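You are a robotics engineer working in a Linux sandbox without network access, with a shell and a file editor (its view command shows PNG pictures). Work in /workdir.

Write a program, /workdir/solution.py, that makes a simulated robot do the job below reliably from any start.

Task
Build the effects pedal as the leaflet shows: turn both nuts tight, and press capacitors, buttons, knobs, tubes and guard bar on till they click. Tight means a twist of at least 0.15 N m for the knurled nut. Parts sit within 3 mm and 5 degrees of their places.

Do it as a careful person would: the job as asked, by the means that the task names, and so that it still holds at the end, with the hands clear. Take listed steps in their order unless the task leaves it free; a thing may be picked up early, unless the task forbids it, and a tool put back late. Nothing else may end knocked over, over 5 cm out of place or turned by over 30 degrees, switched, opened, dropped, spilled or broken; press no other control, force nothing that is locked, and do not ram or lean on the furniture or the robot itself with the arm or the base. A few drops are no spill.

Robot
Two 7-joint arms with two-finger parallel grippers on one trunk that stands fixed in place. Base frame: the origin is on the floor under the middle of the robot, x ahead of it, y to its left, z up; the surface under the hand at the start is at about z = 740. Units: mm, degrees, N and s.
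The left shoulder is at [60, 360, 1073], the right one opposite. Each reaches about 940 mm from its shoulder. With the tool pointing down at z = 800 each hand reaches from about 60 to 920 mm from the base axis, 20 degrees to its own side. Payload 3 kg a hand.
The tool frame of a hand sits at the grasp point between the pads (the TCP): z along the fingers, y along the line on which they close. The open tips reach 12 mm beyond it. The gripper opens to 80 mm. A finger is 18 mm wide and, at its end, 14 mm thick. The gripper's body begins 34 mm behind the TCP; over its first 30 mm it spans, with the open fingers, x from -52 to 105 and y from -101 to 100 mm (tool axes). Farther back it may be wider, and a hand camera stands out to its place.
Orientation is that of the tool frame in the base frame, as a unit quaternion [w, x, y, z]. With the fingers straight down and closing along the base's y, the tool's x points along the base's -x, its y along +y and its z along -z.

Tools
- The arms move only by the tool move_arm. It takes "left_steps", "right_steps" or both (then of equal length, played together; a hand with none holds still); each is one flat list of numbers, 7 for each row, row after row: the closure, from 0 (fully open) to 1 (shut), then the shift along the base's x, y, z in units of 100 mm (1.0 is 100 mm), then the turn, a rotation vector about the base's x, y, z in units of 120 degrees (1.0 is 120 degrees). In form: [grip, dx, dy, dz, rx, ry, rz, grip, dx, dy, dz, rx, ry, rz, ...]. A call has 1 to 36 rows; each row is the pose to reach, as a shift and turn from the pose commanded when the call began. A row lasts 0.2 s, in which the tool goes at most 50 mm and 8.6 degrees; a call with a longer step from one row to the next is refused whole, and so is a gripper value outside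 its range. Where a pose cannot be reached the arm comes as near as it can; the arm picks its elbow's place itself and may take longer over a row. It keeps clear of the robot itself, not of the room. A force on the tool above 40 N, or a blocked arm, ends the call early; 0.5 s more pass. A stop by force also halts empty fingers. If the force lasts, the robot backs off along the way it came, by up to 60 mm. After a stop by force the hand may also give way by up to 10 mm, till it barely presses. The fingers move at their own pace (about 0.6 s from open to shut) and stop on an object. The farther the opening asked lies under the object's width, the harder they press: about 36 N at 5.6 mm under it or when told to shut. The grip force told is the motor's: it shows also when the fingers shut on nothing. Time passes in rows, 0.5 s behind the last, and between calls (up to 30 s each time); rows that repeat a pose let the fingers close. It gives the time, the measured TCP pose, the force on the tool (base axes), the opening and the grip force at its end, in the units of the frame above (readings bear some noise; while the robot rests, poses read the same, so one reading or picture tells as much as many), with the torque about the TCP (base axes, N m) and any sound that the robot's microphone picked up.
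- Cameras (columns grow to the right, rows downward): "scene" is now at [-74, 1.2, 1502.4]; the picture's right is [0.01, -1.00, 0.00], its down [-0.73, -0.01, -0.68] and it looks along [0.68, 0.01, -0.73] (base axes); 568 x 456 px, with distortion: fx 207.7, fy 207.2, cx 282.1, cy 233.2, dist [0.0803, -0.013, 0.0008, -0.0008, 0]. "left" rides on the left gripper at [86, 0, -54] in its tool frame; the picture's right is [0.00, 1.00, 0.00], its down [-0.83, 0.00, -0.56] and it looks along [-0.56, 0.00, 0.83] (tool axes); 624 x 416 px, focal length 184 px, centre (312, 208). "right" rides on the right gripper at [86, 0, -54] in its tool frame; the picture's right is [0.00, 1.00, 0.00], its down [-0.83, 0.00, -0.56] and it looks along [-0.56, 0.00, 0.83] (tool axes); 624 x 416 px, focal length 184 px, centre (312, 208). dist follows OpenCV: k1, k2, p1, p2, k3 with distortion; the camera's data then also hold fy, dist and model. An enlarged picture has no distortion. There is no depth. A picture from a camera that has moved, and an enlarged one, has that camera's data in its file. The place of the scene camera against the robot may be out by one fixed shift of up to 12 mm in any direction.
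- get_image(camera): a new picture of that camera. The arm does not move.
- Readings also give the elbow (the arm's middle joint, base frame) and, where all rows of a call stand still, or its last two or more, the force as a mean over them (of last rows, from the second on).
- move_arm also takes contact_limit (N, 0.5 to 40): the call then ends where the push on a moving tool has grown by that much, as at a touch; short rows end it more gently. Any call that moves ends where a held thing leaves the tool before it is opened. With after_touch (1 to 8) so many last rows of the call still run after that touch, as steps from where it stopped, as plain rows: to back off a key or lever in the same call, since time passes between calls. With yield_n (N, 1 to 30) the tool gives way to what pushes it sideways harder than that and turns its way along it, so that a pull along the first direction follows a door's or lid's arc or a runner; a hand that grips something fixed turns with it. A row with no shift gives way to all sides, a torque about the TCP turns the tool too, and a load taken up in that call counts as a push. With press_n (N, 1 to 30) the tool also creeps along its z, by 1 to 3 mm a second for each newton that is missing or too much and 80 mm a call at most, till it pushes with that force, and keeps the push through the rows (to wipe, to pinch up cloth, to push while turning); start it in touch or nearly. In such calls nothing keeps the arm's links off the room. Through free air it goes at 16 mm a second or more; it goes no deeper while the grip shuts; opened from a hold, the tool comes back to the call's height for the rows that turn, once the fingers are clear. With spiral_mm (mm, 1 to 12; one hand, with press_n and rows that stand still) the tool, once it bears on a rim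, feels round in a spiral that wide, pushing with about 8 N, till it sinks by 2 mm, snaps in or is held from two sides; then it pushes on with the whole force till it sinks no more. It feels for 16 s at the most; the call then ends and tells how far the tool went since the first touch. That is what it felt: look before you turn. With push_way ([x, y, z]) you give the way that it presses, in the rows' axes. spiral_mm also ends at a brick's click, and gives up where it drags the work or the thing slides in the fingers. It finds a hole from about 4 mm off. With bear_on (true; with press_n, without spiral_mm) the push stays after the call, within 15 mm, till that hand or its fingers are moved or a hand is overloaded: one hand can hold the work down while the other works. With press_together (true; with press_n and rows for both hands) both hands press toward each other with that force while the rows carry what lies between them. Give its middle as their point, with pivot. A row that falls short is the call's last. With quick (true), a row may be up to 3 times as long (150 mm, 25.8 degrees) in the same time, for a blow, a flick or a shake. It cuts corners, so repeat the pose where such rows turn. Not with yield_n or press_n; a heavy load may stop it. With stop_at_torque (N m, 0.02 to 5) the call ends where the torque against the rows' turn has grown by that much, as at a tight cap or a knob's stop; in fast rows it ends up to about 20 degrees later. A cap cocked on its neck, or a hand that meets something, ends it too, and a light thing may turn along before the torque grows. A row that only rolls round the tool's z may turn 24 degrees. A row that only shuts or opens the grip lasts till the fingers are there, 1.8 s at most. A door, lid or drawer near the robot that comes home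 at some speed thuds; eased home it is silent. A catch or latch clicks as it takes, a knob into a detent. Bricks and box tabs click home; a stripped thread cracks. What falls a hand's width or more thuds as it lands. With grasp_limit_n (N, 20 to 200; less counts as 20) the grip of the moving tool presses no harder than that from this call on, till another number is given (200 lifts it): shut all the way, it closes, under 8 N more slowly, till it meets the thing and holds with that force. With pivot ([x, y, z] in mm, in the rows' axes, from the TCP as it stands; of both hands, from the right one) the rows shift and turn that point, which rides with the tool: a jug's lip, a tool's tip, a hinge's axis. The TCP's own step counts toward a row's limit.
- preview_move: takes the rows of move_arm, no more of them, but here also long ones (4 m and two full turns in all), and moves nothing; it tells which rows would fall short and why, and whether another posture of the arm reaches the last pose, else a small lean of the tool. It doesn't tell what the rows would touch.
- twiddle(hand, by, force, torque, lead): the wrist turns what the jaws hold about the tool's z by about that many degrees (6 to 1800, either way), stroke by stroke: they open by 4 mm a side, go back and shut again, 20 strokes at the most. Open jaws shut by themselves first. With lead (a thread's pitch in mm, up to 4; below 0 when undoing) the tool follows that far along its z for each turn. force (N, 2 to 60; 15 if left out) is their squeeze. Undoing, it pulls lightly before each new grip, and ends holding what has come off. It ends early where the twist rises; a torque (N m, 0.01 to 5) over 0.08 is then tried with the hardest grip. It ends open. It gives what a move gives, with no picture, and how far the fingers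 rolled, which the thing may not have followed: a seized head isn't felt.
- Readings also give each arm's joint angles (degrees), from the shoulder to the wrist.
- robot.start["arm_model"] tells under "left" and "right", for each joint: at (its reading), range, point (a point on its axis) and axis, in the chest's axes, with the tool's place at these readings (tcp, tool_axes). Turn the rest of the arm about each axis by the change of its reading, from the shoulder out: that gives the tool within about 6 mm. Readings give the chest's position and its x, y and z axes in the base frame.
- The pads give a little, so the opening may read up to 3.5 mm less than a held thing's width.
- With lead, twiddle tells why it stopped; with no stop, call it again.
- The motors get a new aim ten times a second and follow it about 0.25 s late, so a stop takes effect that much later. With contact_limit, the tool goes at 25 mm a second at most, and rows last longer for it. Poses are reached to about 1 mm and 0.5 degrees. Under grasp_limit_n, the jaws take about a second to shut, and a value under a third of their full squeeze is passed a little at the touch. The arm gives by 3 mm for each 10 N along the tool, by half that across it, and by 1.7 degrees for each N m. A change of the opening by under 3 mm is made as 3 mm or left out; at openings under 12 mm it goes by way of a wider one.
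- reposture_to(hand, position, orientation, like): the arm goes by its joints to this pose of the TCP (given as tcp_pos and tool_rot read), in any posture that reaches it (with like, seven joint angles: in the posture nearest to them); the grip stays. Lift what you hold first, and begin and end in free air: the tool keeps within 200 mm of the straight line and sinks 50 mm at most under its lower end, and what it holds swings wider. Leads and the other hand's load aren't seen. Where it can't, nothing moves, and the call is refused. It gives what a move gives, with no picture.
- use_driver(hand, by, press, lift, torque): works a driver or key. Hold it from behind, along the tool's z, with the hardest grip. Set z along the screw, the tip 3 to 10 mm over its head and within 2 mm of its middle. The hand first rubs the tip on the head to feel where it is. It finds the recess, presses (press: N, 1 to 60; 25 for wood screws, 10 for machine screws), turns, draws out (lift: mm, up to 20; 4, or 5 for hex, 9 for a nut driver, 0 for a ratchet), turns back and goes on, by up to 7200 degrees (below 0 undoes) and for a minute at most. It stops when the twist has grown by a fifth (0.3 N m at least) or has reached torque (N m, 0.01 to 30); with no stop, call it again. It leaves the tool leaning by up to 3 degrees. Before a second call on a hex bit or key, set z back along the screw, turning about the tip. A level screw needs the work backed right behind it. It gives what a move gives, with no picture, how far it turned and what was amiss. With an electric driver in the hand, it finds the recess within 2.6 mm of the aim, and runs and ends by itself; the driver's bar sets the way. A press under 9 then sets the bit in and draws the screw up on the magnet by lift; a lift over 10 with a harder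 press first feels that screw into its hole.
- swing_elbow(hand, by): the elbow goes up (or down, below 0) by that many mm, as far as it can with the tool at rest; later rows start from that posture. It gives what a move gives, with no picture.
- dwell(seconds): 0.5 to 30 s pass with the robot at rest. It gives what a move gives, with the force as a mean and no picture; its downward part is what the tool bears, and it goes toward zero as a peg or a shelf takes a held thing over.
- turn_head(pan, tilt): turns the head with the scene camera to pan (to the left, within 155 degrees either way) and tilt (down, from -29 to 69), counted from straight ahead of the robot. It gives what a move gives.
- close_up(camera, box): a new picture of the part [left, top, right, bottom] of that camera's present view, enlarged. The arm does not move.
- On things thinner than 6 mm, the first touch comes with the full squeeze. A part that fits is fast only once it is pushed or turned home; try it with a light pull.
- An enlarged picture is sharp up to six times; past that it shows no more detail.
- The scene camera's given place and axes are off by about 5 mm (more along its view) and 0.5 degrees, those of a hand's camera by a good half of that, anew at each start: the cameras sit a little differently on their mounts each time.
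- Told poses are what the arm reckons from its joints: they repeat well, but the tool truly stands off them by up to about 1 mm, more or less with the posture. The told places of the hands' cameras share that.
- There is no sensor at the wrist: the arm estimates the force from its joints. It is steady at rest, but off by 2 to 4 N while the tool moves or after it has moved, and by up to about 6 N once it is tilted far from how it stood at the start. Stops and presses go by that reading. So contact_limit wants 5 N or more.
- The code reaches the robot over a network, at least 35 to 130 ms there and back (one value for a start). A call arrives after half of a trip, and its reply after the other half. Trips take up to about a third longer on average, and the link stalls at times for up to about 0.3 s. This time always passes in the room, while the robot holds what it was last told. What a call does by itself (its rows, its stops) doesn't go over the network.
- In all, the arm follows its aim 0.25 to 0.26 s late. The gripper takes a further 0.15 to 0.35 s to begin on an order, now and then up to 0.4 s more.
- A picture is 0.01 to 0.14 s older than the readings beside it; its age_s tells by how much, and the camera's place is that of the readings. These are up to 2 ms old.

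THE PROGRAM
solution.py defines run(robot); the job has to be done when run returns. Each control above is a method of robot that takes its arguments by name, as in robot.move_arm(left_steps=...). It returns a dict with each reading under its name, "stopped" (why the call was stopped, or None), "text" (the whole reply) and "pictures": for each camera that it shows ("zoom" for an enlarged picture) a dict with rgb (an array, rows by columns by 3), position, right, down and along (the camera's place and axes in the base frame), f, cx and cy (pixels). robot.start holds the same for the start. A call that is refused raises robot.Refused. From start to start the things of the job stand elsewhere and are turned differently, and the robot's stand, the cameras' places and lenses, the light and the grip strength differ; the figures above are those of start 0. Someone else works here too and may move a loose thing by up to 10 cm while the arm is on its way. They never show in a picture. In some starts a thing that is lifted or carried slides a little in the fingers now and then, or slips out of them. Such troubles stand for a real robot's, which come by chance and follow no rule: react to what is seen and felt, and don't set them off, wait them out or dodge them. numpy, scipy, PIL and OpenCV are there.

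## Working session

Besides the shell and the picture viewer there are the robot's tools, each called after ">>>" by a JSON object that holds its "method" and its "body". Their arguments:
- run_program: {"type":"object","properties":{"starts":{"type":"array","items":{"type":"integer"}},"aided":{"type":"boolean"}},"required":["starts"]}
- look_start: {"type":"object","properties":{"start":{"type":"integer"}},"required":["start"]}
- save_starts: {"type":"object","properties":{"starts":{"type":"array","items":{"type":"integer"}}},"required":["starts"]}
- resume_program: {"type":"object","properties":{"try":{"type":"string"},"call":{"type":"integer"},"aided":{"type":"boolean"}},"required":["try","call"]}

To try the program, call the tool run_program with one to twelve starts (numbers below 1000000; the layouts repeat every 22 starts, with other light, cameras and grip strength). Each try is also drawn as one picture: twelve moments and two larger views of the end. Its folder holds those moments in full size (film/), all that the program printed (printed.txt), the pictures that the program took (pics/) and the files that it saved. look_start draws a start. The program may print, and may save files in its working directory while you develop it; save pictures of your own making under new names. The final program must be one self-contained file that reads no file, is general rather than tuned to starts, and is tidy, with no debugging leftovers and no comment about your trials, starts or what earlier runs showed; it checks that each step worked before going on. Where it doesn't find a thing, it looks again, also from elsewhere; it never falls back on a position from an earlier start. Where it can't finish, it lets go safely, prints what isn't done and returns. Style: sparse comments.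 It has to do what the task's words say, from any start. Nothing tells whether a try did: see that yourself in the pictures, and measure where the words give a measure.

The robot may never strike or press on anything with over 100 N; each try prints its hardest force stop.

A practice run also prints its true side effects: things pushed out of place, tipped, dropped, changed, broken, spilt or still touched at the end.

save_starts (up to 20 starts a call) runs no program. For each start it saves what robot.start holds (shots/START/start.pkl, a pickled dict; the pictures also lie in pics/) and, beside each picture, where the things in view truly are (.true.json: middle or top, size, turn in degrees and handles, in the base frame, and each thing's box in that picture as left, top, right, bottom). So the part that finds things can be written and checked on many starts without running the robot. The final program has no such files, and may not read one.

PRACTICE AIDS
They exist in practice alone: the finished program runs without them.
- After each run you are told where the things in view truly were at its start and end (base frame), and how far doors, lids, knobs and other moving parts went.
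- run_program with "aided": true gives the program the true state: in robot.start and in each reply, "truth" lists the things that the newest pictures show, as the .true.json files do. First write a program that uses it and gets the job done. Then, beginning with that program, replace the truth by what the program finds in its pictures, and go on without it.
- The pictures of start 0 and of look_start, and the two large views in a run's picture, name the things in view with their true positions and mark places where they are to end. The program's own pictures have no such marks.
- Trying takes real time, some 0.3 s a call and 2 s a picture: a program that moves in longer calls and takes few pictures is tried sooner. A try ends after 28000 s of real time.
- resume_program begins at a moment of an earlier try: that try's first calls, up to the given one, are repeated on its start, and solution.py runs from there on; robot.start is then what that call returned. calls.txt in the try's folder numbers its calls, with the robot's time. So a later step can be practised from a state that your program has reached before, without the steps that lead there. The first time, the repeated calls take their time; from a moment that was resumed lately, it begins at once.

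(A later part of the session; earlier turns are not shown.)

```bash
cd /workdir && cat src/35_parts.py src/20_edges.py
```

```text
# ---------------------------------------------------------------- the parts
# Pedal frame: x from the switches toward the tubes, z up from the underside of the base.

SIDES = (-1, 1)
SWITCHES = [(-36, 52 * s) for s in SIDES]


def like(tint, red, blue, width):
    return np.exp(-((tint[..., 0] - red) ** 2 + (tint[..., 1] - blue) ** 2) / width ** 2)


def wooden(tint):
    return like(tint, 0.32, -0.45, 0.2)


def metallic(tint):
    return np.maximum(like(tint, 0.12, -0.09, 0.1), ramp(abs(tint[..., 2]), 0.2, 0.4) * like(tint, 0.1, -0.08, 0.22))


class Kind(Model):
    """A sort of part. The cue rates tints for it and is high at its spots, over a patch of the given radius.
    Rests are the attitudes in which it can lie, each with the height of its origin. Other things can lie on its deck."""

    def __init__(self, name, solids, edges, cue, spots, patch, size, rests, glass=False, deck=None):
        super().__init__(solids, edges, glass)
        self.name, self.cue, self.spots, self.patch = name, cue, vec(*spots), patch
        self.size, self.rests, self.big, self.deck = size, rests, size > 50, deck
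        self.points, self.round = np.concatenate([solid.points for solid in solids]), False

    def distance(self, P):
        return np.min([solid.distance(P) for solid in self.solids], 0)


def yawed(height, step, span=360, R=np.eye(3)):
    return [(turn(Z, yaw) @ R, height) for yaw in np.arange(0, span, step)]


def round_kind(name, r, half, edges, cue, spots, patch, solids=None):
    rests = [(np.eye(3), half)] + yawed(r, 12, 360 if solids else 180, turn(Y, 90))
    kind = Kind(name, solids or [Post(r, (-half, half))], edges, cue, spots, patch, np.hypot(r, half), rests, bool(solids))
    kind.round, kind.radius, kind.half = True, r, half
    return kind


def plain_kind(name, r, half, bevel, tone, cue):
    post = Post(r - 0.1, (bevel - half, half - bevel))
    spots = [0.8 * r * heading(a) + s * half * Z for a in range(0, 360, 60) for s in (-0.7, 0, 0.5)]
    kind = round_kind(name, r, half, lambda eye: [post_outline(post, eye, tone)], cue, spots, r - 1.5)
    kind.opaque = []
    return kind


def base_kind():
    slabs = [Box((-62, 62), (-80, 80), (0, 5)), Box((-59, 59), (-77, 77), (0, 12))]
    bodies = [Box((x - 9.8, x + 9.8), (y - 9.7, y + 9.7), (12, 45)) for x, y in SWITCHES]
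    stems = [Post(r, z, at) for at in SWITCHES for r, z in ((6, (45, 59)), (4, (59, 68)))]
    bracket = [Box((-52.5, -15.5), (20.7 * s, 23.5 * s), (12, 18.5)) for s in SIDES]
    bracket += [Box((-34 + 15.7 * t, -34 + 18.5 * t), (10.1 * s, 23.5 * s), (12, 18.5)) for s in SIDES for t in SIDES]
    standoffs = [Post(4, (12, 17), (x, 62.5 * s)) for x in (4, 48) for s in SIDES]
    pins = [Post(2, (17, 26), (4, 62.5 * s)) for s in SIDES]

    def edges(eye):
        return ([frame((-62, 62), (-80, 80), 4.8, LIGHT, 4)] + [box_outline(b, eye, BLUE) for b in bodies]
                + [box_outline(b, eye, DARK) for b in bracket] + [limbs(p, eye, ANY) for p in stems]
                + [post_outline(p, eye, YELLOW, 12) for p in standoffs])

    return Kind("base", slabs + bodies + stems + bracket + standoffs + pins, edges,
                lambda t: np.maximum(like(t, 0.12, -0.09, 0.12), ramp(t[..., 2], 0.2, 0.4)),
                grid((-8, 8), (-30, 0, 30), [12]), 65, 120, yawed(0, 5), deck=slabs[1])


def board_kind():
    plate = Box((-28, 28), (-68, 68), (0, 2))
    sockets = [Post(11, (2, 22), (14, 24 * s)) for s in SIDES]
    pots, bushes, shafts = ([Post(r, z, (-19, y)) for y in (-44, 0, 44)]
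                            for r, z in ((8, (2, 14)), (4.4, (14, 31)), (3, (31, 42.5))))
    rings = [Post(9.6, (2, 7), (14, 53 * s)) for s in SIDES]

    def edges(eye):
        return ([box_outline(plate, eye, GREEN)] + [post_outline(p, eye, ANY) for p in sockets + pots]
                + [post_outline(p, eye, ANY, 12) for p in shafts] + [limbs(p, eye, YELLOW) for p in bushes]
                + [rim(7.1, 22, DARK, p.at) for p in sockets] + [post_outline(p, eye, -GREEN) for p in rings]
                + [rim(2.7, 2, -GREEN, (-22, 62.5 * s), 12) for s in SIDES])

    return Kind("circuit board", [plate] + sockets + pots + bushes + shafts + rings, edges,
                lambda t: ramp(-t[..., 1], 0.1, 0.22) * ramp(-t[..., 0], -0.08, 0.04),
                grid([-3], (-60, -22, 0, 22, 60), [2]), 55, 80, yawed(4, 6), deck=plate)


def cover_kind():
    shell = Box((-62, 62), (-80, 80), (0, 41.5))
    bushes = [Post(7, (41.5, 46.5), (40, 58 * s)) for s in SIDES]
    holes = [rim(6.8, 41.5, -RED, at) for at in SWITCHES] + [rim(5.4, 41.5, -RED, (7, y), 16) for y in (-44, 0, 44)]
    holes += [rim(12.4, 41.5, -RED, (40, 24 * s), 36) for s in SIDES]
    holes += [rim(r, 46.5, tone, p.at, n) for p in bushes for r, tone, n in ((7, -RED, 20), (3.5, DARK, 12))]
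    return Kind("cover", [shell] + bushes, lambda eye: [box_outline(shell, eye, RED, 4)] + holes,
                lambda t: ramp(t[..., 0], 0.55, 0.8), grid((-20, 20), (-70, -20, 20, 70), [41.5]), 70, 110, yawed(0, 5),
                deck=shell)


def stand_kind():
    posts = [Post(10.75, (0, 10.5), (0, 58 * s)) for s in SIDES]
    spots = [vec(*p.at, 10.5) + 8 * heading(a) for p in posts for a in range(0, 360, 60)]
    return Kind("stand", posts, lambda eye: [post_outline(p, eye, YELLOW) for p in posts], wooden, spots, 9, 70,
                yawed(0, 4, 180))


def bar_kind():
    half = vec((0, 46, 19), (0, 54.5, 15.5), (0, 58, 7), (0, 58, -29))
    corners = np.vstack([half[::-1] * vec(1, -1, 1), half])
    rods = [Placed(Post(3.2, (0, norm(b - a))), Pose(a, swing(Z, b - a))) for a, b in zip(corners, corners[1:])]
    collars = [Post(5.5, (-32, -29), (0, 58 * s)) for s in SIDES]
    solids = [Placed(Post(4, (-52, 52)), Pose(19 * Z, turn(X, 90)))] + [Post(4, (-40, 19), post.at) for post in collars]

    def edges(eye):
        return ([moved(limbs(rod.solid, rod.pose.inv @ eye, -BLUE), rod.pose) for rod in rods]
                + [post_outline(post, eye, ANY, 16) for post in collars])

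    spots = np.vstack([grid([0], range(-40, 41, 10), [19]), grid([0], (-58, 58), range(-30, 11, 10))])
    kind = Kind("guard bar", solids, edges, metallic, spots, 22, 74, yawed(4.5, 4, 360, turn(Y, 90)))
    kind.opaque = rods
    return kind


def leaflet_kind():
    up = turn(Y, 28) @ Z
    edges = [line(-211 * Y, 211 * Y, -up, -YELLOW, 8)]
    edges += [line(211 * s * Y, 211 * s * Y + 250 * up, s * Y, LIGHT, 8) for s in SIDES]
    board = Placed(Box((-2, 60), (-213, 213), (-3, 320)), Pose(R=turn(Y, 28)))
    return Kind("leaflet", [board], lambda eye: edges, None, [], 0, 400, yawed(0, 4, 49, turn(Z, -24)), True)


def transformer_kind():
    core, tape = Box((-14.75, 14.75), (-19.8, 19.8), (-11.7, 11.6)), Box((-15.1, 15.1), (-20, 20), (-12.1, 12.1))
    corners = vec((-15.1, -12.1), (15.1, -12.1), (15.1, 12.1), (-15.1, 12.1))
    band = [line((a[0], 8.76 * s, a[1]), (b[0], 8.76 * s, b[1]), s * Y, YELLOW, 2)
            for a, b in zip(corners, np.roll(corners, 1, 0)) for s in SIDES]

    def edges(eye):
        dark, yellow = box_outline(core, eye, DARK, 2), box_outline(tape, eye, YELLOW, 2)
        return [dark[abs(dark[:, 0, 1]) > 9.5], yellow[abs(yellow[:, 0, 1]) < 8]] + band

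    kind = Kind("transformer", [Box((-15, 15), (-20, 20), (-12, 12))], edges, lambda t: ramp(-t[..., 1], 0.6, 0.9),
                grid((-8, 0, 8), (-4, 4), (-6, 6)), 9, 28,
                yawed(12, 9, 180) + yawed(15, 9, 180, turn(Y, 90)) + yawed(20, 9, 180, turn(X, 90)))
    kind.opaque = [core]
    return kind


def nut_kind():
    def edges(eye):
        face = 5 if eye[2] > 0 else -5
        side = post_outline(Post(11.6, (-5, 5)), eye, ANY, 16)
        return [rim(11.6, face, ANY, n=32), rim(6.86, face, ANY), side[side[:, 0, 2] != face]]

    def cue(t):
        return np.maximum(like(t, 0.12, -0.09, 0.1), ramp(t[..., 2], 0.2, 0.4) * like(t, 0.12, -0.09, 0.2))

    kind = round_kind("nut", 12, 5, edges, cue, [9.3 * heading(a) + 5 * Z for a in range(0, 360, 45)], 11)
    kind.opaque = []
    return kind


def tube_kind():
    def edges(eye):
        discs = [arc(8.85, 12.8 * end + 0.6 * s, eye, s * Z, LIGHT) for end in SIDES for s in SIDES]
        return discs + [limbs(Post(10.6, (-15, 17)), eye, ANY, 2.5), limbs(Post(6.9, (-9, 10)), eye, DARK, 2.5),
                        limbs(Post(6.4, (-23, -19.6)), eye, DARK, 1), arc(6.4, -22.4, eye, -Z, DARK),
                        arc(10.3, 17.8, eye, -Z, ANY), arc(8, 25.4, eye, Z, ANY)]

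    solids = [Post(6.5, (-27, -17)), Post(10.3, (-17, 19)), Post(7, (19, 31))]
    return round_kind("tube", 10.3, 27, edges, lambda t: ramp(-t[..., 2], 0, 0.25) * like(t, 0.12, -0.1, 0.25),
                      grid([0], [0], (-7, -2, 3, 8)), 9, solids)


def pad_model(width):
    edges = []
    for s in SIDES:
        def y(v):
            return s * (width / 2 + v)

        edges += [line((PAD, y(9.32), -5), (PAD, y(9.32), 6), s * Y, DARK, 0.7),
                  line((-7, y(8.55), -6.4), (6, y(8.55), -6.4), s * Y, DARK, 0.8),
                  line((7.1, y(1), 9.85), (7.1, y(8), 9.85), Z, DARK, 0.7),
                  line((-PAD, y(1), -6.45), (-PAD, y(7), -6.45), -X, DARK, 0.7)]
    return Model([], lambda eye: edges)


BASE, BOARD, COVER, STAND, BAR = base_kind(), board_kind(), cover_kind(), stand_kind(), bar_kind()
LEAFLET, TRANSFORMER, NUT, TUBE = leaflet_kind(), transformer_kind(), nut_kind(), tube_kind()
CAPACITOR = plain_kind("capacitor", 7, 10, 0.1, BLUE, lambda t: ramp(t[..., 1] - t[..., 0], 0.2, 0.45))
BUTTON = plain_kind("button", 11.5, 7.5, 0.25, DARK, lambda t: ramp(-t[..., 2], 0.2, 0.45) * like(t, 0.12, -0.1, 0.3))
CREAM_KNOB = plain_kind("cream knob", 9.5, 8.5, 0.5, ANY, lambda t: like(t, 0.17, -0.26, 0.13) * ramp(t[..., 2], -0.4, 0))
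YELLOW_KNOB = plain_kind("yellow knob", 9.5, 8.5, 0.5, YELLOW, lambda t: ramp(-t[..., 1], 0.6, 0.9))
TEAL_KNOB = plain_kind("teal knob", 9.5, 8.5, 0.5, TEAL, lambda t: ramp(-t[..., 0], 0.1, 0.3) * like(t, t[..., 0], -0.1, 0.3))


# ---------------------------------------------------------------- pictures and edge models

# How the colour inside an edge differs from that outside it; ANY takes every contrast.
ANY, LIGHT, DARK = vec(0, 0, 0), unit(vec(1, 1, 1)), unit(vec(-1, -1, -1))
RED, GREEN, BLUE = unit(vec(2, -1, -1)), unit(vec(-1, 1.6, -0.6)), unit(vec(-1, 0, 1))
YELLOW, TEAL = unit(vec(1, 1, -2)), unit(vec(-2, 1, 1))


class Picture:
    def __init__(self, data, mount, tool, blinds):
        self.rgb = np.asarray(data["rgb"], np.float32)
        self.height, self.width = self.rgb.shape[:2]
        self.f, self.centre = float(data["f"]), vec(data["cx"], data["cy"]) - 0.5
        self.mount, self.tool, self.blinds = mount, tool, blinds
        self.soft = cv2.GaussianBlur(self.rgb, (0, 0), 0.8)

    @property
    def camera(self):
        return self.tool @ self.mount.pose

    def project(self, P):
        v = self.camera.inv @ P
        return self.centre + self.f * v[..., :2] / np.maximum(v[..., 2:], 1.0)

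    def shows(self, P, border=3):
        uv, eye = self.project(P), self.camera.p
        ok = (uv > border).all(-1) & (uv < vec(self.width, self.height) - 1 - border).all(-1)
        for pose, solids in self.blinds:
            ok &= ~hidden(pose.inv @ P, pose.inv @ eye, solids, -0.7)
        return ok

    def sample(self, uv, image=None):
        image = self.soft if image is None else image
        flat = np.asarray(uv, np.float32).reshape(-1, 2)
        grid = np.concatenate([flat, np.zeros((-len(flat) % 256 + 256, 2), np.float32)]).reshape(-1, 256, 2)
        out = cv2.remap(image, grid, None, cv2.INTER_LINEAR, borderMode=cv2.BORDER_REPLICATE)
        return out.reshape(-1, *image.shape[2:])[:len(flat)].reshape(uv.shape[:-1] + image.shape[2:])

    def colour(self, P):
        return self.sample(self.project(P))

    def light(self, P):
        return np.log(self.colour(P).mean(-1) + 4)

    @cached_property
    def tints(self):
        """Red and blue against green, and brightness against the surroundings, as logarithms."""
        logs = np.log(self.soft + 4)
        grey = cv2.resize(self.soft.mean(2), None, fx=0.25, fy=0.25, interpolation=cv2.INTER_AREA)
        around = cv2.resize(cv2.medianBlur(grey.astype(np.uint8), 31), (self.width, self.height))
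        return np.dstack([logs[..., 0] - logs[..., 1], logs[..., 2] - logs[..., 1],
                          np.log((self.soft.mean(2) + 4) / (around + np.float32(4)))])

    def tint(self, P):
        return self.sample(self.project(P), self.tints) - self.mount.cast

    def scale(self, p):
        """Pixels for each mm at p."""
        return self.f / max((self.camera.inv @ p)[2], 20.0)


class Mount:
    """Where a camera sits on its hand, and the tint in which it shows the mat."""

    def __init__(self, pose):
        self.pose, self.cast = pose, np.zeros(3)


def edge(P, along, outward, tone):
    return np.stack(np.broadcast_arrays(P, along, outward, tone), 1)


def moved(edges, pose):
    return np.concatenate([(pose @ edges[:, 0])[:, None], edges[:, 1:3] @ pose.R.T, edges[:, 3:]], 1)


def line(a, b, outward, tone, step=2.5):
    a, b = np.asarray(a, float), np.asarray(b, float)
    n = max(2, int(norm(b - a) / step))
    return edge(a + np.outer((np.arange(n) + 0.5) / n, b - a), unit(b - a), outward, tone)


def rim(r, z, tone, at=(0, 0), n=24):
    t = (np.arange(n) + 0.5) * 2 * np.pi / n
    out = np.stack([np.cos(t), np.sin(t), 0 * t], 1)
    return edge(vec(*at, z) + r * out, np.cross(Z, out), out, tone)


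def arc(r, z, eye, outward, tone):
    """The part of a rim that faces the eye."""
    e = rim(r, z, tone, n=32)
    e = e[e[:, 2] @ unit(eye * vec(1, 1, 0)) > 0.25]
    e[:, 2] = outward
    return e


def frame(x, y, z, tone, step=2.5, skip=1.0):
    sides = [line((v, y[0] + skip, z), (v, y[1] - skip, z), s * X, tone, step) for v, s in zip(x, (-1, 1))]
    sides += [line((x[0] + skip, v, z), (x[1] - skip, v, z), s * Y, tone, step) for v, s in zip(y, (-1, 1))]
    return np.concatenate(sides)


def limbs(post, eye, tone, step=1.5):
    """The two straight edges of a cylinder's silhouette."""
    d = eye[:2] - post.at
    if norm(d) < 1.2 * post.r:
        return np.zeros((0, 4, 3))
    half = np.degrees(np.arccos(post.r / norm(d)))
    sides = [heading(bearing(d) + s * half) for s in (-1, 1)]
    return np.concatenate([line(vec(*post.at, post.z[0]) + post.r * n, vec(*post.at, post.z[1]) + post.r * n,
                                n, tone, step) for n in sides])


def post_outline(post, eye, tone, n=32):
    parts = [limbs(post, eye, tone)]
    for z, sign in zip(post.z, (-1, 1)):
        e = rim(post.r, z, tone, post.at, n)
        e = e[(((eye - e[:, 0]) * e[:, 2]).sum(1) > 0) != (sign * (eye[2] - z) > 0)]
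        e[:, 2] += sign * Z
        parts.append(e)
    return np.concatenate(parts)


def box_outline(box, eye, tone, step=2.5, inner=None):
    parts, ends = [], (box.lo, box.hi)
    for k in range(3):
        i, j = (k + 1) % 3, (k + 2) % 3
        for si in (0, 1):
            for sj in (0, 1):
                a, b, out = box.lo.copy(), box.hi.copy(), np.zeros(3)
                a[i] = b[i] = ends[si][i]
                a[j] = b[j] = ends[sj][j]
                a[k], b[k], out[i], out[j] = a[k] + 1, b[k] - 1, 2 * si - 1, 2 * sj - 1
                facing = int(out[i] * (eye[i] - a[i]) > 0) + int(out[j] * (eye[j] - a[j]) > 0)
                if facing == 1 or (facing == 2 and inner is not None):
                    parts.append(line(a, b, out, tone if facing == 1 else inner, step))
    return np.concatenate(parts)


class Model:
    """A part: solids that take up room, and the edges that it shows to an eye."""

    def __init__(self, solids, edges, glass=False):
        self.solids, self.edges = solids, edges
        self.opaque = [] if glass else solids

    @cached_property
    def untoned(self):
        """The same shape, for backgrounds of any colour."""
        return Model(self.opaque, lambda eye: [e * vec(1, 1, 1, 0)[:, None] for e in self.edges(eye)])


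class Trace:
    """The visible edges of a model at a pose in one picture."""

    def __init__(self, picture, model, pose):
        eye = pose.inv @ picture.camera.p
        e = np.concatenate(model.edges(eye))
        e = e[~hidden(e[:, 0], eye, model.opaque, 0.35)]
        self.expected = len(e)
        e = e[picture.shows(pose @ e[:, 0])]
        self.picture, self.P, self.tone = picture, e[:, 0], e[:, 3]
        self.uv = picture.project(pose @ self.P)
        self.along = unit(picture.project(pose @ (self.P + 0.1 * e[:, 1])) - self.uv)
        normal = self.along[:, ::-1] * vec(1, -1)
        outward = picture.project(pose @ (self.P + 0.1 * e[:, 2])) - self.uv
        self.normal = normal * np.where((normal * outward).sum(1) < 0, -1, 1)[:, None]

    def contrast(self, reach):
        """The wanted contrast, and the plain one, at each pixel along each edge's normal."""
        s = np.arange(-reach - 3, reach + 4)
        uv = self.uv[:, None] + s[:, None] * self.normal[:, None]
        v = sum(self.picture.sample(uv + k * self.along[:, None]) for k in (-1.5, 0, 1.5)) / 3
        step = v[:, 2:-4] - v[:, 4:-2]
        ratio = step / ((v[:, :-6] + v[:, 6:]) / 2 + 14)
        free = ~self.tone.any(1)
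        wanted = np.where(free[:, None], np.linalg.norm(ratio, axis=2), (ratio * self.tone[:, None]).sum(2))
        return wanted, np.linalg.norm(step, axis=2)

    def match(self, reach, least=0.04):
        wanted, plain = self.contrast(reach + 2)
        s, rows = np.arange(-reach - 2, reach + 3), np.arange(len(wanted))
        merit = np.sqrt(np.maximum(wanted, 0)) * np.exp(-0.35 * (s / reach) ** 2)
        peak = (wanted[:, 2:-2] >= wanted[:, 1:-3]) & (wanted[:, 2:-2] >= wanted[:, 3:-1])
        k = 2 + np.argmax(merit[:, 2:-2] * peak, 1)
        self.weight = np.clip(wanted[rows, k] / least - 1, 0, 1) * peak[rows, k - 2]
        k = k + np.argmax([plain[rows, k + d] for d in (-1, 0, 1)], 0) - 1
        a, b, c = (plain[rows, k + d] for d in (-1, 0, 1))
        offset = s[k] + np.clip(0.5 * (a - c) / np.minimum(a - 2 * b + c, -1e-6), -0.7, 0.7)
        self.found = self.uv + offset[:, None] * self.normal
        return self

    def misses(self, pose):
        return ((self.picture.project(pose @ self.P) - self.found) * self.normal).sum(1)


def solve(misses, weight, spread, start, width):
    """Robust least squares; spread is how far each unknown may stray from zero."""
    x = np.array(start, float)
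    r = misses(x)
    J = np.stack([(misses(x + 0.01 * d) - r) / 0.01 for d in np.eye(len(x))], 1)
    step, prior = np.zeros(len(x)), 1 / np.asarray(spread, float) ** 2
    for k in range(8):
        w = weight / (1 + ((r + J @ step) / (width * max(1, 3 - k / 2))) ** 2) ** 2 / 4
        step = -np.linalg.solve(J.T @ (J * w[:, None]) + np.diag(prior), J.T @ (w * r) + prior * x)
    return x + step


class Fit:
    """A model's pose, drawn onto the edges in some pictures. Quality is the share of edges found."""

    def __init__(self, model, pose, pictures, spread, reaches=(3, 1.5, 0.8, 0.5), held=False):
        def placed(x, picture):
            return picture.tool @ pose.nudged(x) if held else pose.nudged(x)

        def misses(x):
            return np.concatenate([t.misses(placed(x, t.picture)) for t in traces])

        x, self.quality, self.seen = np.zeros(6), 0.0, 0.0
        for reach in reaches:
            traces = [Trace(p, model, placed(x, p)) for p in pictures]
            expected = max(t.expected for t in traces)
            traces = [t for t in traces if len(t.P) > 3]
            if not traces:
                break
            pixels = [max(2, round(reach * t.picture.scale(placed(x, t.picture).p))) for t in traces]
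            weight = np.concatenate([t.match(n).weight for t, n in zip(traces, pixels)])
            x = solve(misses, weight, spread, x, max(1.0, np.mean(pixels) / 3))
            slack = np.concatenate([[max(1.5, 0.3 * n / reach)] * len(t.P) for t, n in zip(traces, pixels)])
            self.quality = float(np.mean(weight / (1 + (misses(x) / slack) ** 4)))
            self.seen = len(weight) / expected
        self.pose = pose.nudged(x)


def level_shifts(radius, step):
    steps = step * np.arange(-int(radius / step), int(radius / step) + 1)
    shifts = grid(steps, steps, [0])
    return shifts[np.linalg.norm(shifts, axis=1) <= radius + 0.1]


def sweep(model, poses, pictures, shifts, step):
    """The poses, each under the shift at which its edges show most clearly; the clearest first."""
    found = []
    for pose in poses:
        total, count, least = np.zeros(len(shifts)), 0, 1
        for picture in pictures:
            trace = Trace(picture, model, pose)
            stride = 1 + trace.expected // 120
            keep = slice(None, None, stride)
            P, tone = pose @ trace.P[keep], trace.tone[keep]
            count, least = count + len(P), max(least, 0.6 * trace.expected / stride)
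            if len(P):
                uv = picture.project(P + shifts[:, None])
                across = max(1.2, 0.7 * step * picture.scale(pose.p)) * trace.normal[keep]
                inside, outside = picture.sample(uv - across), picture.sample(uv + across)
                ratio = (inside - outside) / ((inside + outside) / 2 + 14)
                wanted = np.where(tone.any(1), (ratio * tone).sum(2), 0.7 * np.linalg.norm(ratio, axis=2))
                total += np.tanh(np.maximum(wanted, -0.03) / 0.25).sum(1)
        found.append((total.max() / max(count, least), pose.shifted(shifts[total.argmax()])))
    return [pose for _, pose in sorted(found, key=lambda f: -f[0])]
```

```bash
cd /workdir && cat src/40_sight.py
```

```text
# ---------------------------------------------------------------- finding things

TRAY = 9
CELL = 1.5
FAINT, SURE = 0.4, 0.58


class Thing:
    def __init__(self, kind, pose, score=1.0):
        self.kind, self.pose, self.score = kind, pose, score
        self.fixed = kind.name in ("base", "stand", "leaflet", "holder")
        self.inspected = self.carried = self.cleared = False
        self.setbacks = 0

    @property
    def pose(self):
        return self._pose

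    @pose.setter
    def pose(self, pose):
        self._pose, self.points = pose, pose @ self.kind.points
        self.bounds = self.points.min(0), self.points.max(0)

    @property
    def sure(self):
        return self.fixed or self.score > SURE

    def distance(self, P):
        return self.kind.distance(self.pose.inv @ P)

    def overlaps(self, other):
        return (norm(self.pose.p - other.pose.p) < self.kind.size + other.kind.size and
                min(other.distance(np.vstack([self.points, self.pose.p])).min(), self.distance(other.points).min()) < -3)


class Bench:
    """The mat on its tray, the table around it, and what is known to be on them."""

    def __init__(self, middle):
        self.level, self.middle, self.things, self.mistakes = middle[2], middle, [], []
        self.mat, self.half, self.front = Pose(middle), vec(400, 500), -np.inf
        xs, ys = np.arange(-250, 235, CELL), np.arange(-460, 460, CELL)
        self.cells = middle + grid(xs, ys, [0]).reshape(len(xs), len(ys), 3)
        self.bare = np.zeros(self.cells.shape[:2], bool)

    def of(self, kind):
        return [thing for thing in self.things if thing.kind is kind]

    def with_things(self, things):
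        bench = copy(self)
        bench.things = list(things)
        return bench

    def inside(self, P):
        """How far within the tray's border."""
        return (self.half - abs((self.mat.inv @ P)[..., :2])).min(-1)

    def floor(self, P, overhang=0):
        return self.level - TRAY * (self.inside(P) < -overhang)

    def support(self, p):
        """The height of the surface under a point."""
        heights = [self.floor(p, 4)]
        for thing in self.things:
            deck, q = thing.kind.deck, thing.pose.inv @ p
            if deck and q[2] > deck.hi[2] and (abs(q[:2]) < deck.hi[:2]).all():
                heights.append((thing.pose @ vec(*q[:2], deck.hi[2]))[2])
        return max(heights)

    def over_floor(self, P):
        above = P[:, 2] - self.level
        return np.minimum(above + TRAY, np.maximum(above, -self.inside(P)))

    def clearance(self, P, ignore=(), limit=20):
        """The distance of each point from the nearest thing, up to the limit."""
        gap, lo, hi = np.full(len(P), float(limit)), P.min(0) - limit, P.max(0) + limit
        for thing in self.things:
            low, high = thing.bounds
            if thing not in ignore and (low < hi).all() and (high > lo).all():
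                near = ((P > low - limit) & (P < high + limit)).all(1)
                if near.any():
                    gap[near] = np.minimum(gap[near], thing.distance(P[near]))
        return gap

    def screened(self, P, eye, own):
        """The share of the points that large things hide from the eye."""
        near = [t for t in self.things if t.kind.big and t not in own and norm(t.pose.p - P[0]) < 300]
        return float(hidden(P, eye, [Placed(solid, t.pose) for t in near for solid in t.kind.opaque], 0).mean())

    def rectangle(self, mask):
        """The pose and half sizes of the smallest rectangle around the cells."""
        centre, size, degrees = cv2.minAreaRect((self.cells[mask] - self.middle)[:, :2].astype(np.float32))
        return Pose(self.middle + vec(*centre, 0), turn(Z, degrees)), vec(*size) / 2


class View:
    """Pictures from one camera position, laid out on the bench's cells at a height over the mat or over a thing's deck."""

    def __init__(self, pictures, bench, height=10, on=None):
        self.pictures, self.bench, self.eye = pictures, bench, pictures[0].camera.p
        self.ground = (on.pose @ on.kind.deck.hi)[2] if on else bench.level
        self.P = P = bench.cells + (self.ground - bench.level + height) * Z
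        self.tints, self.source = np.zeros(P.shape, np.float32), np.full(P.shape[:2], -1)
        best = np.zeros(P.shape[:2])
        if on:
            best[(abs((bench.of(BASE)[0].pose.inv @ P)[..., :2]) > BASE.deck.hi[:2] + 10).any(-1)] = np.inf
        for k, picture in enumerate(pictures):
            uv = picture.project(P)
            merit = np.minimum(np.minimum(uv, vec(picture.width, picture.height) - uv).min(-1), 60) * picture.f
            take = merit > best
            take[take] = picture.shows(P[take])
            self.tints[take], self.source[take], best[take] = picture.tint(P[take]), k, merit[take]
        self.free = (self.source >= 0).astype(np.uint8)

    def slid(self, P, z):
        """The points, moved along their lines of sight to a level."""
        return self.eye + (P - self.eye) * (z - self.eye[2]) / np.minimum(P[..., 2:] - self.eye[2], -40)

    def blank(self, thing):
        for P in (thing.pose @ solid.points for solid in thing.kind.solids):
            if self.ground == self.bench.level or P[:, 2].max() > self.ground + 1:
                cells = (self.slid(P, self.P[0, 0, 2]) - self.P[0, 0]) / CELL
                hull = cv2.convexHull(np.round(cells[:, 1::-1]).astype(np.int32))
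                cv2.fillConvexPoly(self.free, hull, 0)
                cv2.polylines(self.free, [hull], True, 0, 3)

    def peaks(self, cue, radius, count):
        """The cells around which a patch of the cue stands out most."""
        cue = (cue * self.free).astype(np.float32)
        narrow, wide = (cv2.GaussianBlur(cue, (0, 0), k * radius / CELL) for k in (0.7, 1.6))
        response, found = (narrow - 0.8 * wide) * (self.source >= 0), []
        while len(found) < count and response.max() > 0.035:
            found.append(np.unravel_index(response.argmax(), response.shape))
            cv2.circle(response, (int(found[-1][1]), int(found[-1][0])), int(1.8 * radius / CELL), 0, -1)
        return found

    def sightings(self, kind, count):
        within = self.bench.inside(self.P) > {STAND: 14, BAR: -50}.get(kind, -np.inf)
        cue = kind.cue(self.tints) * within * (self.P[..., 0] > self.bench.front + 8)
        height = {COVER: 30, TRANSFORMER: 20}.get(kind, 10)
        radius = {BAR: 66, TUBE: 16}.get(kind, 30 if kind.patch > 30 else 10)
        found = []
        for cell in self.peaks(cue, kind.patch, count):
            point = self.slid(self.P[cell], self.ground + self.bench.floor(self.P[cell]) - self.bench.level + height)
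            around = point + 0.6 * kind.size * grid((-1, 0, 1), (-1, 0, 1), [0])
            shown = [p for p in self.pictures if p.shows(around).any()] if kind.big else []
            thing = locate(kind, point, shown or [self.pictures[self.source[cell]]], self.bench, radius)
            thing.score *= 1 - 0.4 * ramp(-self.bench.inside(thing.pose.p), 50, 110)
            found.append(thing)
        return [thing for thing in found if thing.pose.p[0] > self.bench.front]


def agreement(kind, pose, pictures):
    """How much more the part's place than its surroundings has the part's colour."""
    inside, outside = [], []
    for picture in pictures:
        spots = pose @ kind.spots
        halo = pose.p + (kind.size + 5) * rim(1, 0, ANY)[:, 0] @ swing(Z, picture.camera.p - pose.p).T
        if kind is BAR:
            halo = pose @ np.vstack([kind.spots * vec(1, 1 + 0.2 * s, 1) + 12 * s * Z for s in SIDES])
        spots, halo = spots[picture.shows(spots)], halo[picture.shows(halo)]
        for P, rates in ((spots, inside), (halo, outside)):
            tints = picture.tint(P)
            if len(halo) > 4:
                tints[:, 2] = picture.light(P) - np.median(picture.light(halo))
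            rates += list(kind.cue(tints))
    return np.mean(inside or [0]) - (2 if kind is BAR else 0 if kind.big else 1) * np.mean(outside or [0])


def rated(kind, fit, pictures):
    """The fitted thing with a score. Shiny parts mirror their neighbours, so from close by their edges count most."""
    tint = ramp(agreement(kind, fit.pose, pictures), 0.05, 0.7 if kind is STAND else 0.5)
    shiny = kind is BAR or kind in (TUBE, NUT) and pictures[0].scale(fit.pose.p) > 3.5
    least = 0.7 if shiny else 0.3
    edges = ramp(fit.seen, 0.15, 0.55) * fit.quality / {TUBE: 0.75, BAR: 0.55}.get(kind, 1)
    return Thing(kind, fit.pose, float((least + (1 - least) * tint) * edges))


def best(things):
    return max(things, key=lambda thing: thing.score)


def tilts(pose, degrees):
    return [pose.nudged(np.r_[0, 0, 0, degrees * heading(a)]) for a in range(0, 360, 60)]


def locate(kind, point, pictures, bench, radius):
    """The thing that best explains the pictures, lying at rest within the radius of the point."""
    step = 5 if kind.patch > 30 else 3 if kind is BAR else 2
    poses = [Pose((*point[:2], bench.support(point) + height), R) for R, height in kind.rests]
    if kind is STAND:
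        poses = [pose.shifted(58 * s * pose.R[:, 1]) for pose in poses for s in SIDES]
    poses = sweep(kind, poses, pictures, level_shifts(radius, step), step)
    upright = [pose for pose in poses[3:] if kind.round and pose.axis[2] > 0.9]
    spread = (6, 6, 4, 5, 5, 5) if kind is BOARD else (6, 6, 1, 1, 1, 5) if kind.big else (4, 4, 1.5, 8, 8, 8)
    reaches = (6, 4, 3, 2, 1.2) if step > 2 else (2.5, 1.5, 1)
    return best(rated(kind, Fit(kind, pose, pictures, spread, reaches), pictures) for pose in poses[:3] + upright)


def flipped(pose):
    return pose @ Pose(R=turn(X, 180))


def resting(kind, R):
    """The nearest attitude in which the part lies flat, and the height of its origin then."""
    ups = [(s * rest[2], height) for rest, height in kind.rests for s in SIDES]
    if kind.round:
        ups = [(np.sign(R[2, 2]) * Z, kind.half), (unit(R[2] * vec(1, 1, 0)), kind.radius)]
    up, height = max(ups, key=lambda rest: R[2] @ rest[0])
    return swing(R @ up, Z) @ R, height


def at_rest(kind, pose, bench):
    R, height = resting(kind, pose.R)
    return Pose((*pose.p[:2], bench.support(pose.p) + height), R)


def lies_flat(thing, bench, degrees=3):
    return norm(thing.pose.gap(at_rest(thing.kind, thing.pose, bench))[3:]) < degrees


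def refine(thing, pictures, bench, radius=8):
    """The thing as close pictures show it: flat on the bench, unless a tilt explains them clearly better."""
    kind = thing.kind

    def fitted(pose, spread, reaches=(2.5, 1.5, 0.9, 0.6)):
        pose = Fit(kind, pose, pictures, spread, reaches).pose
        if kind is TUBE and not thing.inspected and abs(pose.axis[2]) < 0.6:
            pose = flipped(pose) if sum(tube_marks(pose, picture) for picture in pictures) < 0 else pose
        return rated(kind, Fit(kind, pose, pictures, spread, (0.8, 0.6)), pictures)

    free, level = (5, 5, 5, 15, 15, 15), (4, 4, 0.4, 1, 1, 8)
    starts = sweep(kind, [thing.pose], pictures, level_shifts(radius, 2), 2)
    if thing.inspected:
        spread = (3, 3, 0.5, 1, 1, 3) if lies_flat(thing, bench) else (3, 3, 1.5, 3, 3, 3)
        return best(fitted(pose, spread) for pose in [thing.pose] + starts)
    if not kind.big:
        starts.append(locate(kind, thing.pose.p, pictures, bench, radius).pose)
    loose = best(fitted(pose, free) for pose in starts)
    if kind is BOARD:
        return loose
    flat = best(fitted(at_rest(kind, pose, bench), level) for pose in starts + [loose.pose])
    others = [t for t in bench.things if norm(t.pose.p - thing.pose.p) > 5]
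    propped = abs(bench.inside(flat.pose.p)) < kind.size or any(t.distance(flat.points).min() < 1 for t in others)
    if not kind.big and (propped or flat.score < 0.6):
        loose = best([loose] + [fitted(pose, free, (3, 2, 1.3, 0.9)) for pose in tilts(loose.pose, 22)])
    return loose if loose.score > flat.score + (0.04 if propped and not lies_flat(loose, bench, 6) else 0.2) else flat


def tube_marks(pose, picture):
    """Above zero if the pose has the tube's shiny cap at its top, and the striped pins at its foot."""
    out = unit((pose.inv @ picture.camera.p) * vec(1, 1, 0))

    def band(r, z):
        P = pose @ vec(*[r * turn(Z, a) @ out + (z + dz) * Z for a in range(-45, 46, 3) for dz in (-0.7, 0, 0.7)])
        return picture.light(P).reshape(-1, 3).mean(1) if picture.shows(P).mean() > 0.7 else np.zeros(31)

    foot, top = band(6.4, -21), band(6.4, 21)
    stripes = [abs(light[4:] - light[:-4]).mean() for light in (band(6, -16.6), band(6, 16.6))]
    return (top.mean() - foot.mean()) * (top.any() and foot.any()) + stripes[0] - stripes[1]


def top_marks(thing, picture):
    """Above zero if the end that the picture shows says that the part's z points to its top.
    A capacitor's foot is blue; that of a button or knob has a hole, which doesn't show in deep shade."""
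    kind, pose = thing.kind, thing.pose
    end = np.sign((picture.camera.p - pose.p) @ pose.axis)
    inner, outer = (pose @ np.concatenate([rim(0.36 * kind.radius + s * d, end * kind.half, ANY, n=48)[:, 0]
                                           for d in (1, 1.6, 2.2)]) for s in SIDES)
    facing = end * unit(picture.camera.p - inner[0]) @ pose.axis
    if picture.shows(inner).mean() < 0.9:
        return 0.0
    if kind is CAPACITOR:
        foot, lit = kind.cue(picture.tint(inner)).mean(), 1
    else:
        light = picture.light(outer).mean()
        foot, lit = ramp(light - picture.light(inner).mean(), 0.1, 0.28), ramp(light, 1.7, 2.6)
    return float(end * ramp(facing, 0.15, 0.45) * ((1 - foot) * lit - foot))


def aligned(kind, pose, reference):
    """Of the poses that look like this one, the nearest to the reference."""
    if kind.round:
        sign = 1 if kind is TUBE else np.sign(pose.axis @ reference.axis)
        return Pose(pose.p, swing(reference.axis, sign * pose.axis) @ reference.R)
    axes = [X, Y, Z] if kind is TRANSFORMER else [Z] if kind in (STAND, BAR) else []
    return min([pose] + [pose @ Pose(R=turn(axis, 180)) for axis in axes], key=lambda p: norm(p.gap(reference)[3:]))


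def mat_tint(picture, P):
    """The mat is the bluest large area on the table."""
    tints = picture.tint(P[picture.shows(P)]) + picture.mount.cast
    blue = tints[:, 1] - tints[:, 0]
    return np.median(tints[blue > np.percentile(blue, 80) - 0.12], 0) * vec(1, 1, 0)


def patches(mask, least):
    """The connected patches of a mask that cover at least so many square mm."""
    n, labels, stats, _ = cv2.connectedComponentsWithStats(mask.astype(np.uint8))
    return [labels == k for k in range(1, n) if stats[k, cv2.CC_STAT_AREA] * CELL ** 2 >= least]


def find_mat(bench, views):
    """Takes the mat's place, and that of the table's front edge, from views."""
    wood = np.any([(wooden(view.tints) > 0.4) & (view.free > 0) for view in views], 0)
    bench.front = bench.cells[np.argmax(wood.mean(1) > 0.35), 0, 0]
    plain = np.any([(like(view.tints, 0, 0, 0.11) > 0.4) & (view.free > 0) for view in views], 0)
    pieces = patches(cv2.morphologyEx(plain.astype(np.uint8), cv2.MORPH_OPEN, np.ones((5, 5))), 8000)
    if pieces:
        bench.mat, half = bench.rectangle(np.any(pieces, 0))
        bench.half, bench.bare = half + 3.5, np.any(pieces, 0)
        bench.front = min(bench.front, bench.cells[bench.bare][:, 0].min())


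def find_leaflet(bench, pictures):
    poses = [Pose(bench.middle + vec(220, 0, -TRAY), R) for R, _ in LEAFLET.rests]
    pose = sweep(LEAFLET, poses, pictures, grid(np.arange(-72, 73, 8), np.arange(-200, 201, 10), [0]), 8)[0]
    fit = Fit(LEAFLET, pose, pictures, (20, 20, 0.5, 0.1, 0.1, 5), (14, 10, 7, 5))
    return Thing(LEAFLET, fit.pose if fit.quality > 0.4 else Pose(bench.middle + vec(180, 0, -TRAY)), fit.quality)


def find_holders(bench, views):
    """The wooden rails and rings on the mat, as blocks to keep clear of."""
    wood = np.any([(wooden(view.tints) > 0.4) & (view.free > 0) for view in views], 0) & (bench.inside(bench.cells) > 14)
    holders = []
    for patch in patches(cv2.morphologyEx(wood.astype(np.uint8), cv2.MORPH_OPEN, np.ones((2, 2))), 90):
        pose, (a, b) = bench.rectangle(patch)
        solid = Post(max(a, b), (0, 12)) if min(a, b) > 0.8 * max(a, b) else Box((-a, a), (-b, b), (0, 9))
        holders.append(Thing(Kind("holder", [solid], None, None, [], 0, np.hypot(a, b) + 6, []), pose))
    return holders


def stood(stand):
    """The bar's pose in its stand."""
    return stand.pose.shifted(43 * Z)


def holds_bar(stand, pictures):
    fit = Fit(BAR.untoned, stood(stand), pictures, (1, 1, 1, 1, 1, 1))
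    return fit.quality > 0.5 and fit.seen > 0.5


def take_stock(bench, views, wanted):
    """Adds the things that the views show to the bench, up to the wanted number of each kind.
    Those seen but faintly so far have to give way to better ones."""
    def admit(found):
        for thing in sorted(found, key=lambda t: -t.score):
            mistaken = any(kind is thing.kind and norm(p - thing.pose.p) < 8 for kind, p in bench.mistakes)
            solid = [t for t in bench.things if t.kind.cue and (t.kind, thing.kind) != (STAND, BAR)]
            if (thing.score > FAINT and len(bench.of(thing.kind)) < wanted[thing.kind] and not mistaken
                    and not any(thing.overlaps(t) for t in solid)):
                for new in [thing] + [Thing(BAR, stood(thing))] * (thing.kind is STAND):
                    bench.things.append(new)
                    for view in views:
                        view.blank(new)

    def seek(kind):
        lacking = wanted[kind] - len(bench.of(kind))
        if lacking <= 0:
            return []
        found = [thing for view in views for thing in view.sightings(kind, 2 if kind.patch > 30 else lacking + 3)]
        return found + [thing for thing in faint if thing.kind is kind]

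    faint = [thing for thing in bench.things if not thing.sure]
    bench.things = [thing for thing in bench.things if thing.sure]
    for view in views:
        for thing in bench.things:
            view.blank(thing)
    if BAR in wanted:
        admit(Thing(BAR, stood(stand)) for stand in bench.of(STAND) if any(holds_bar(stand, v.pictures) for v in views))
    for kind in wanted:
        if kind.size > 25 and not kind.round and kind is not BAR:
            admit(seek(kind))
    admit([thing for kind in wanted if kind.round and kind not in (NUT, CREAM_KNOB) for thing in seek(kind)])
    admit([thing for kind in wanted if kind in (NUT, CREAM_KNOB) for thing in seek(kind)])
    if BAR in wanted:
        admit(seek(BAR))
```

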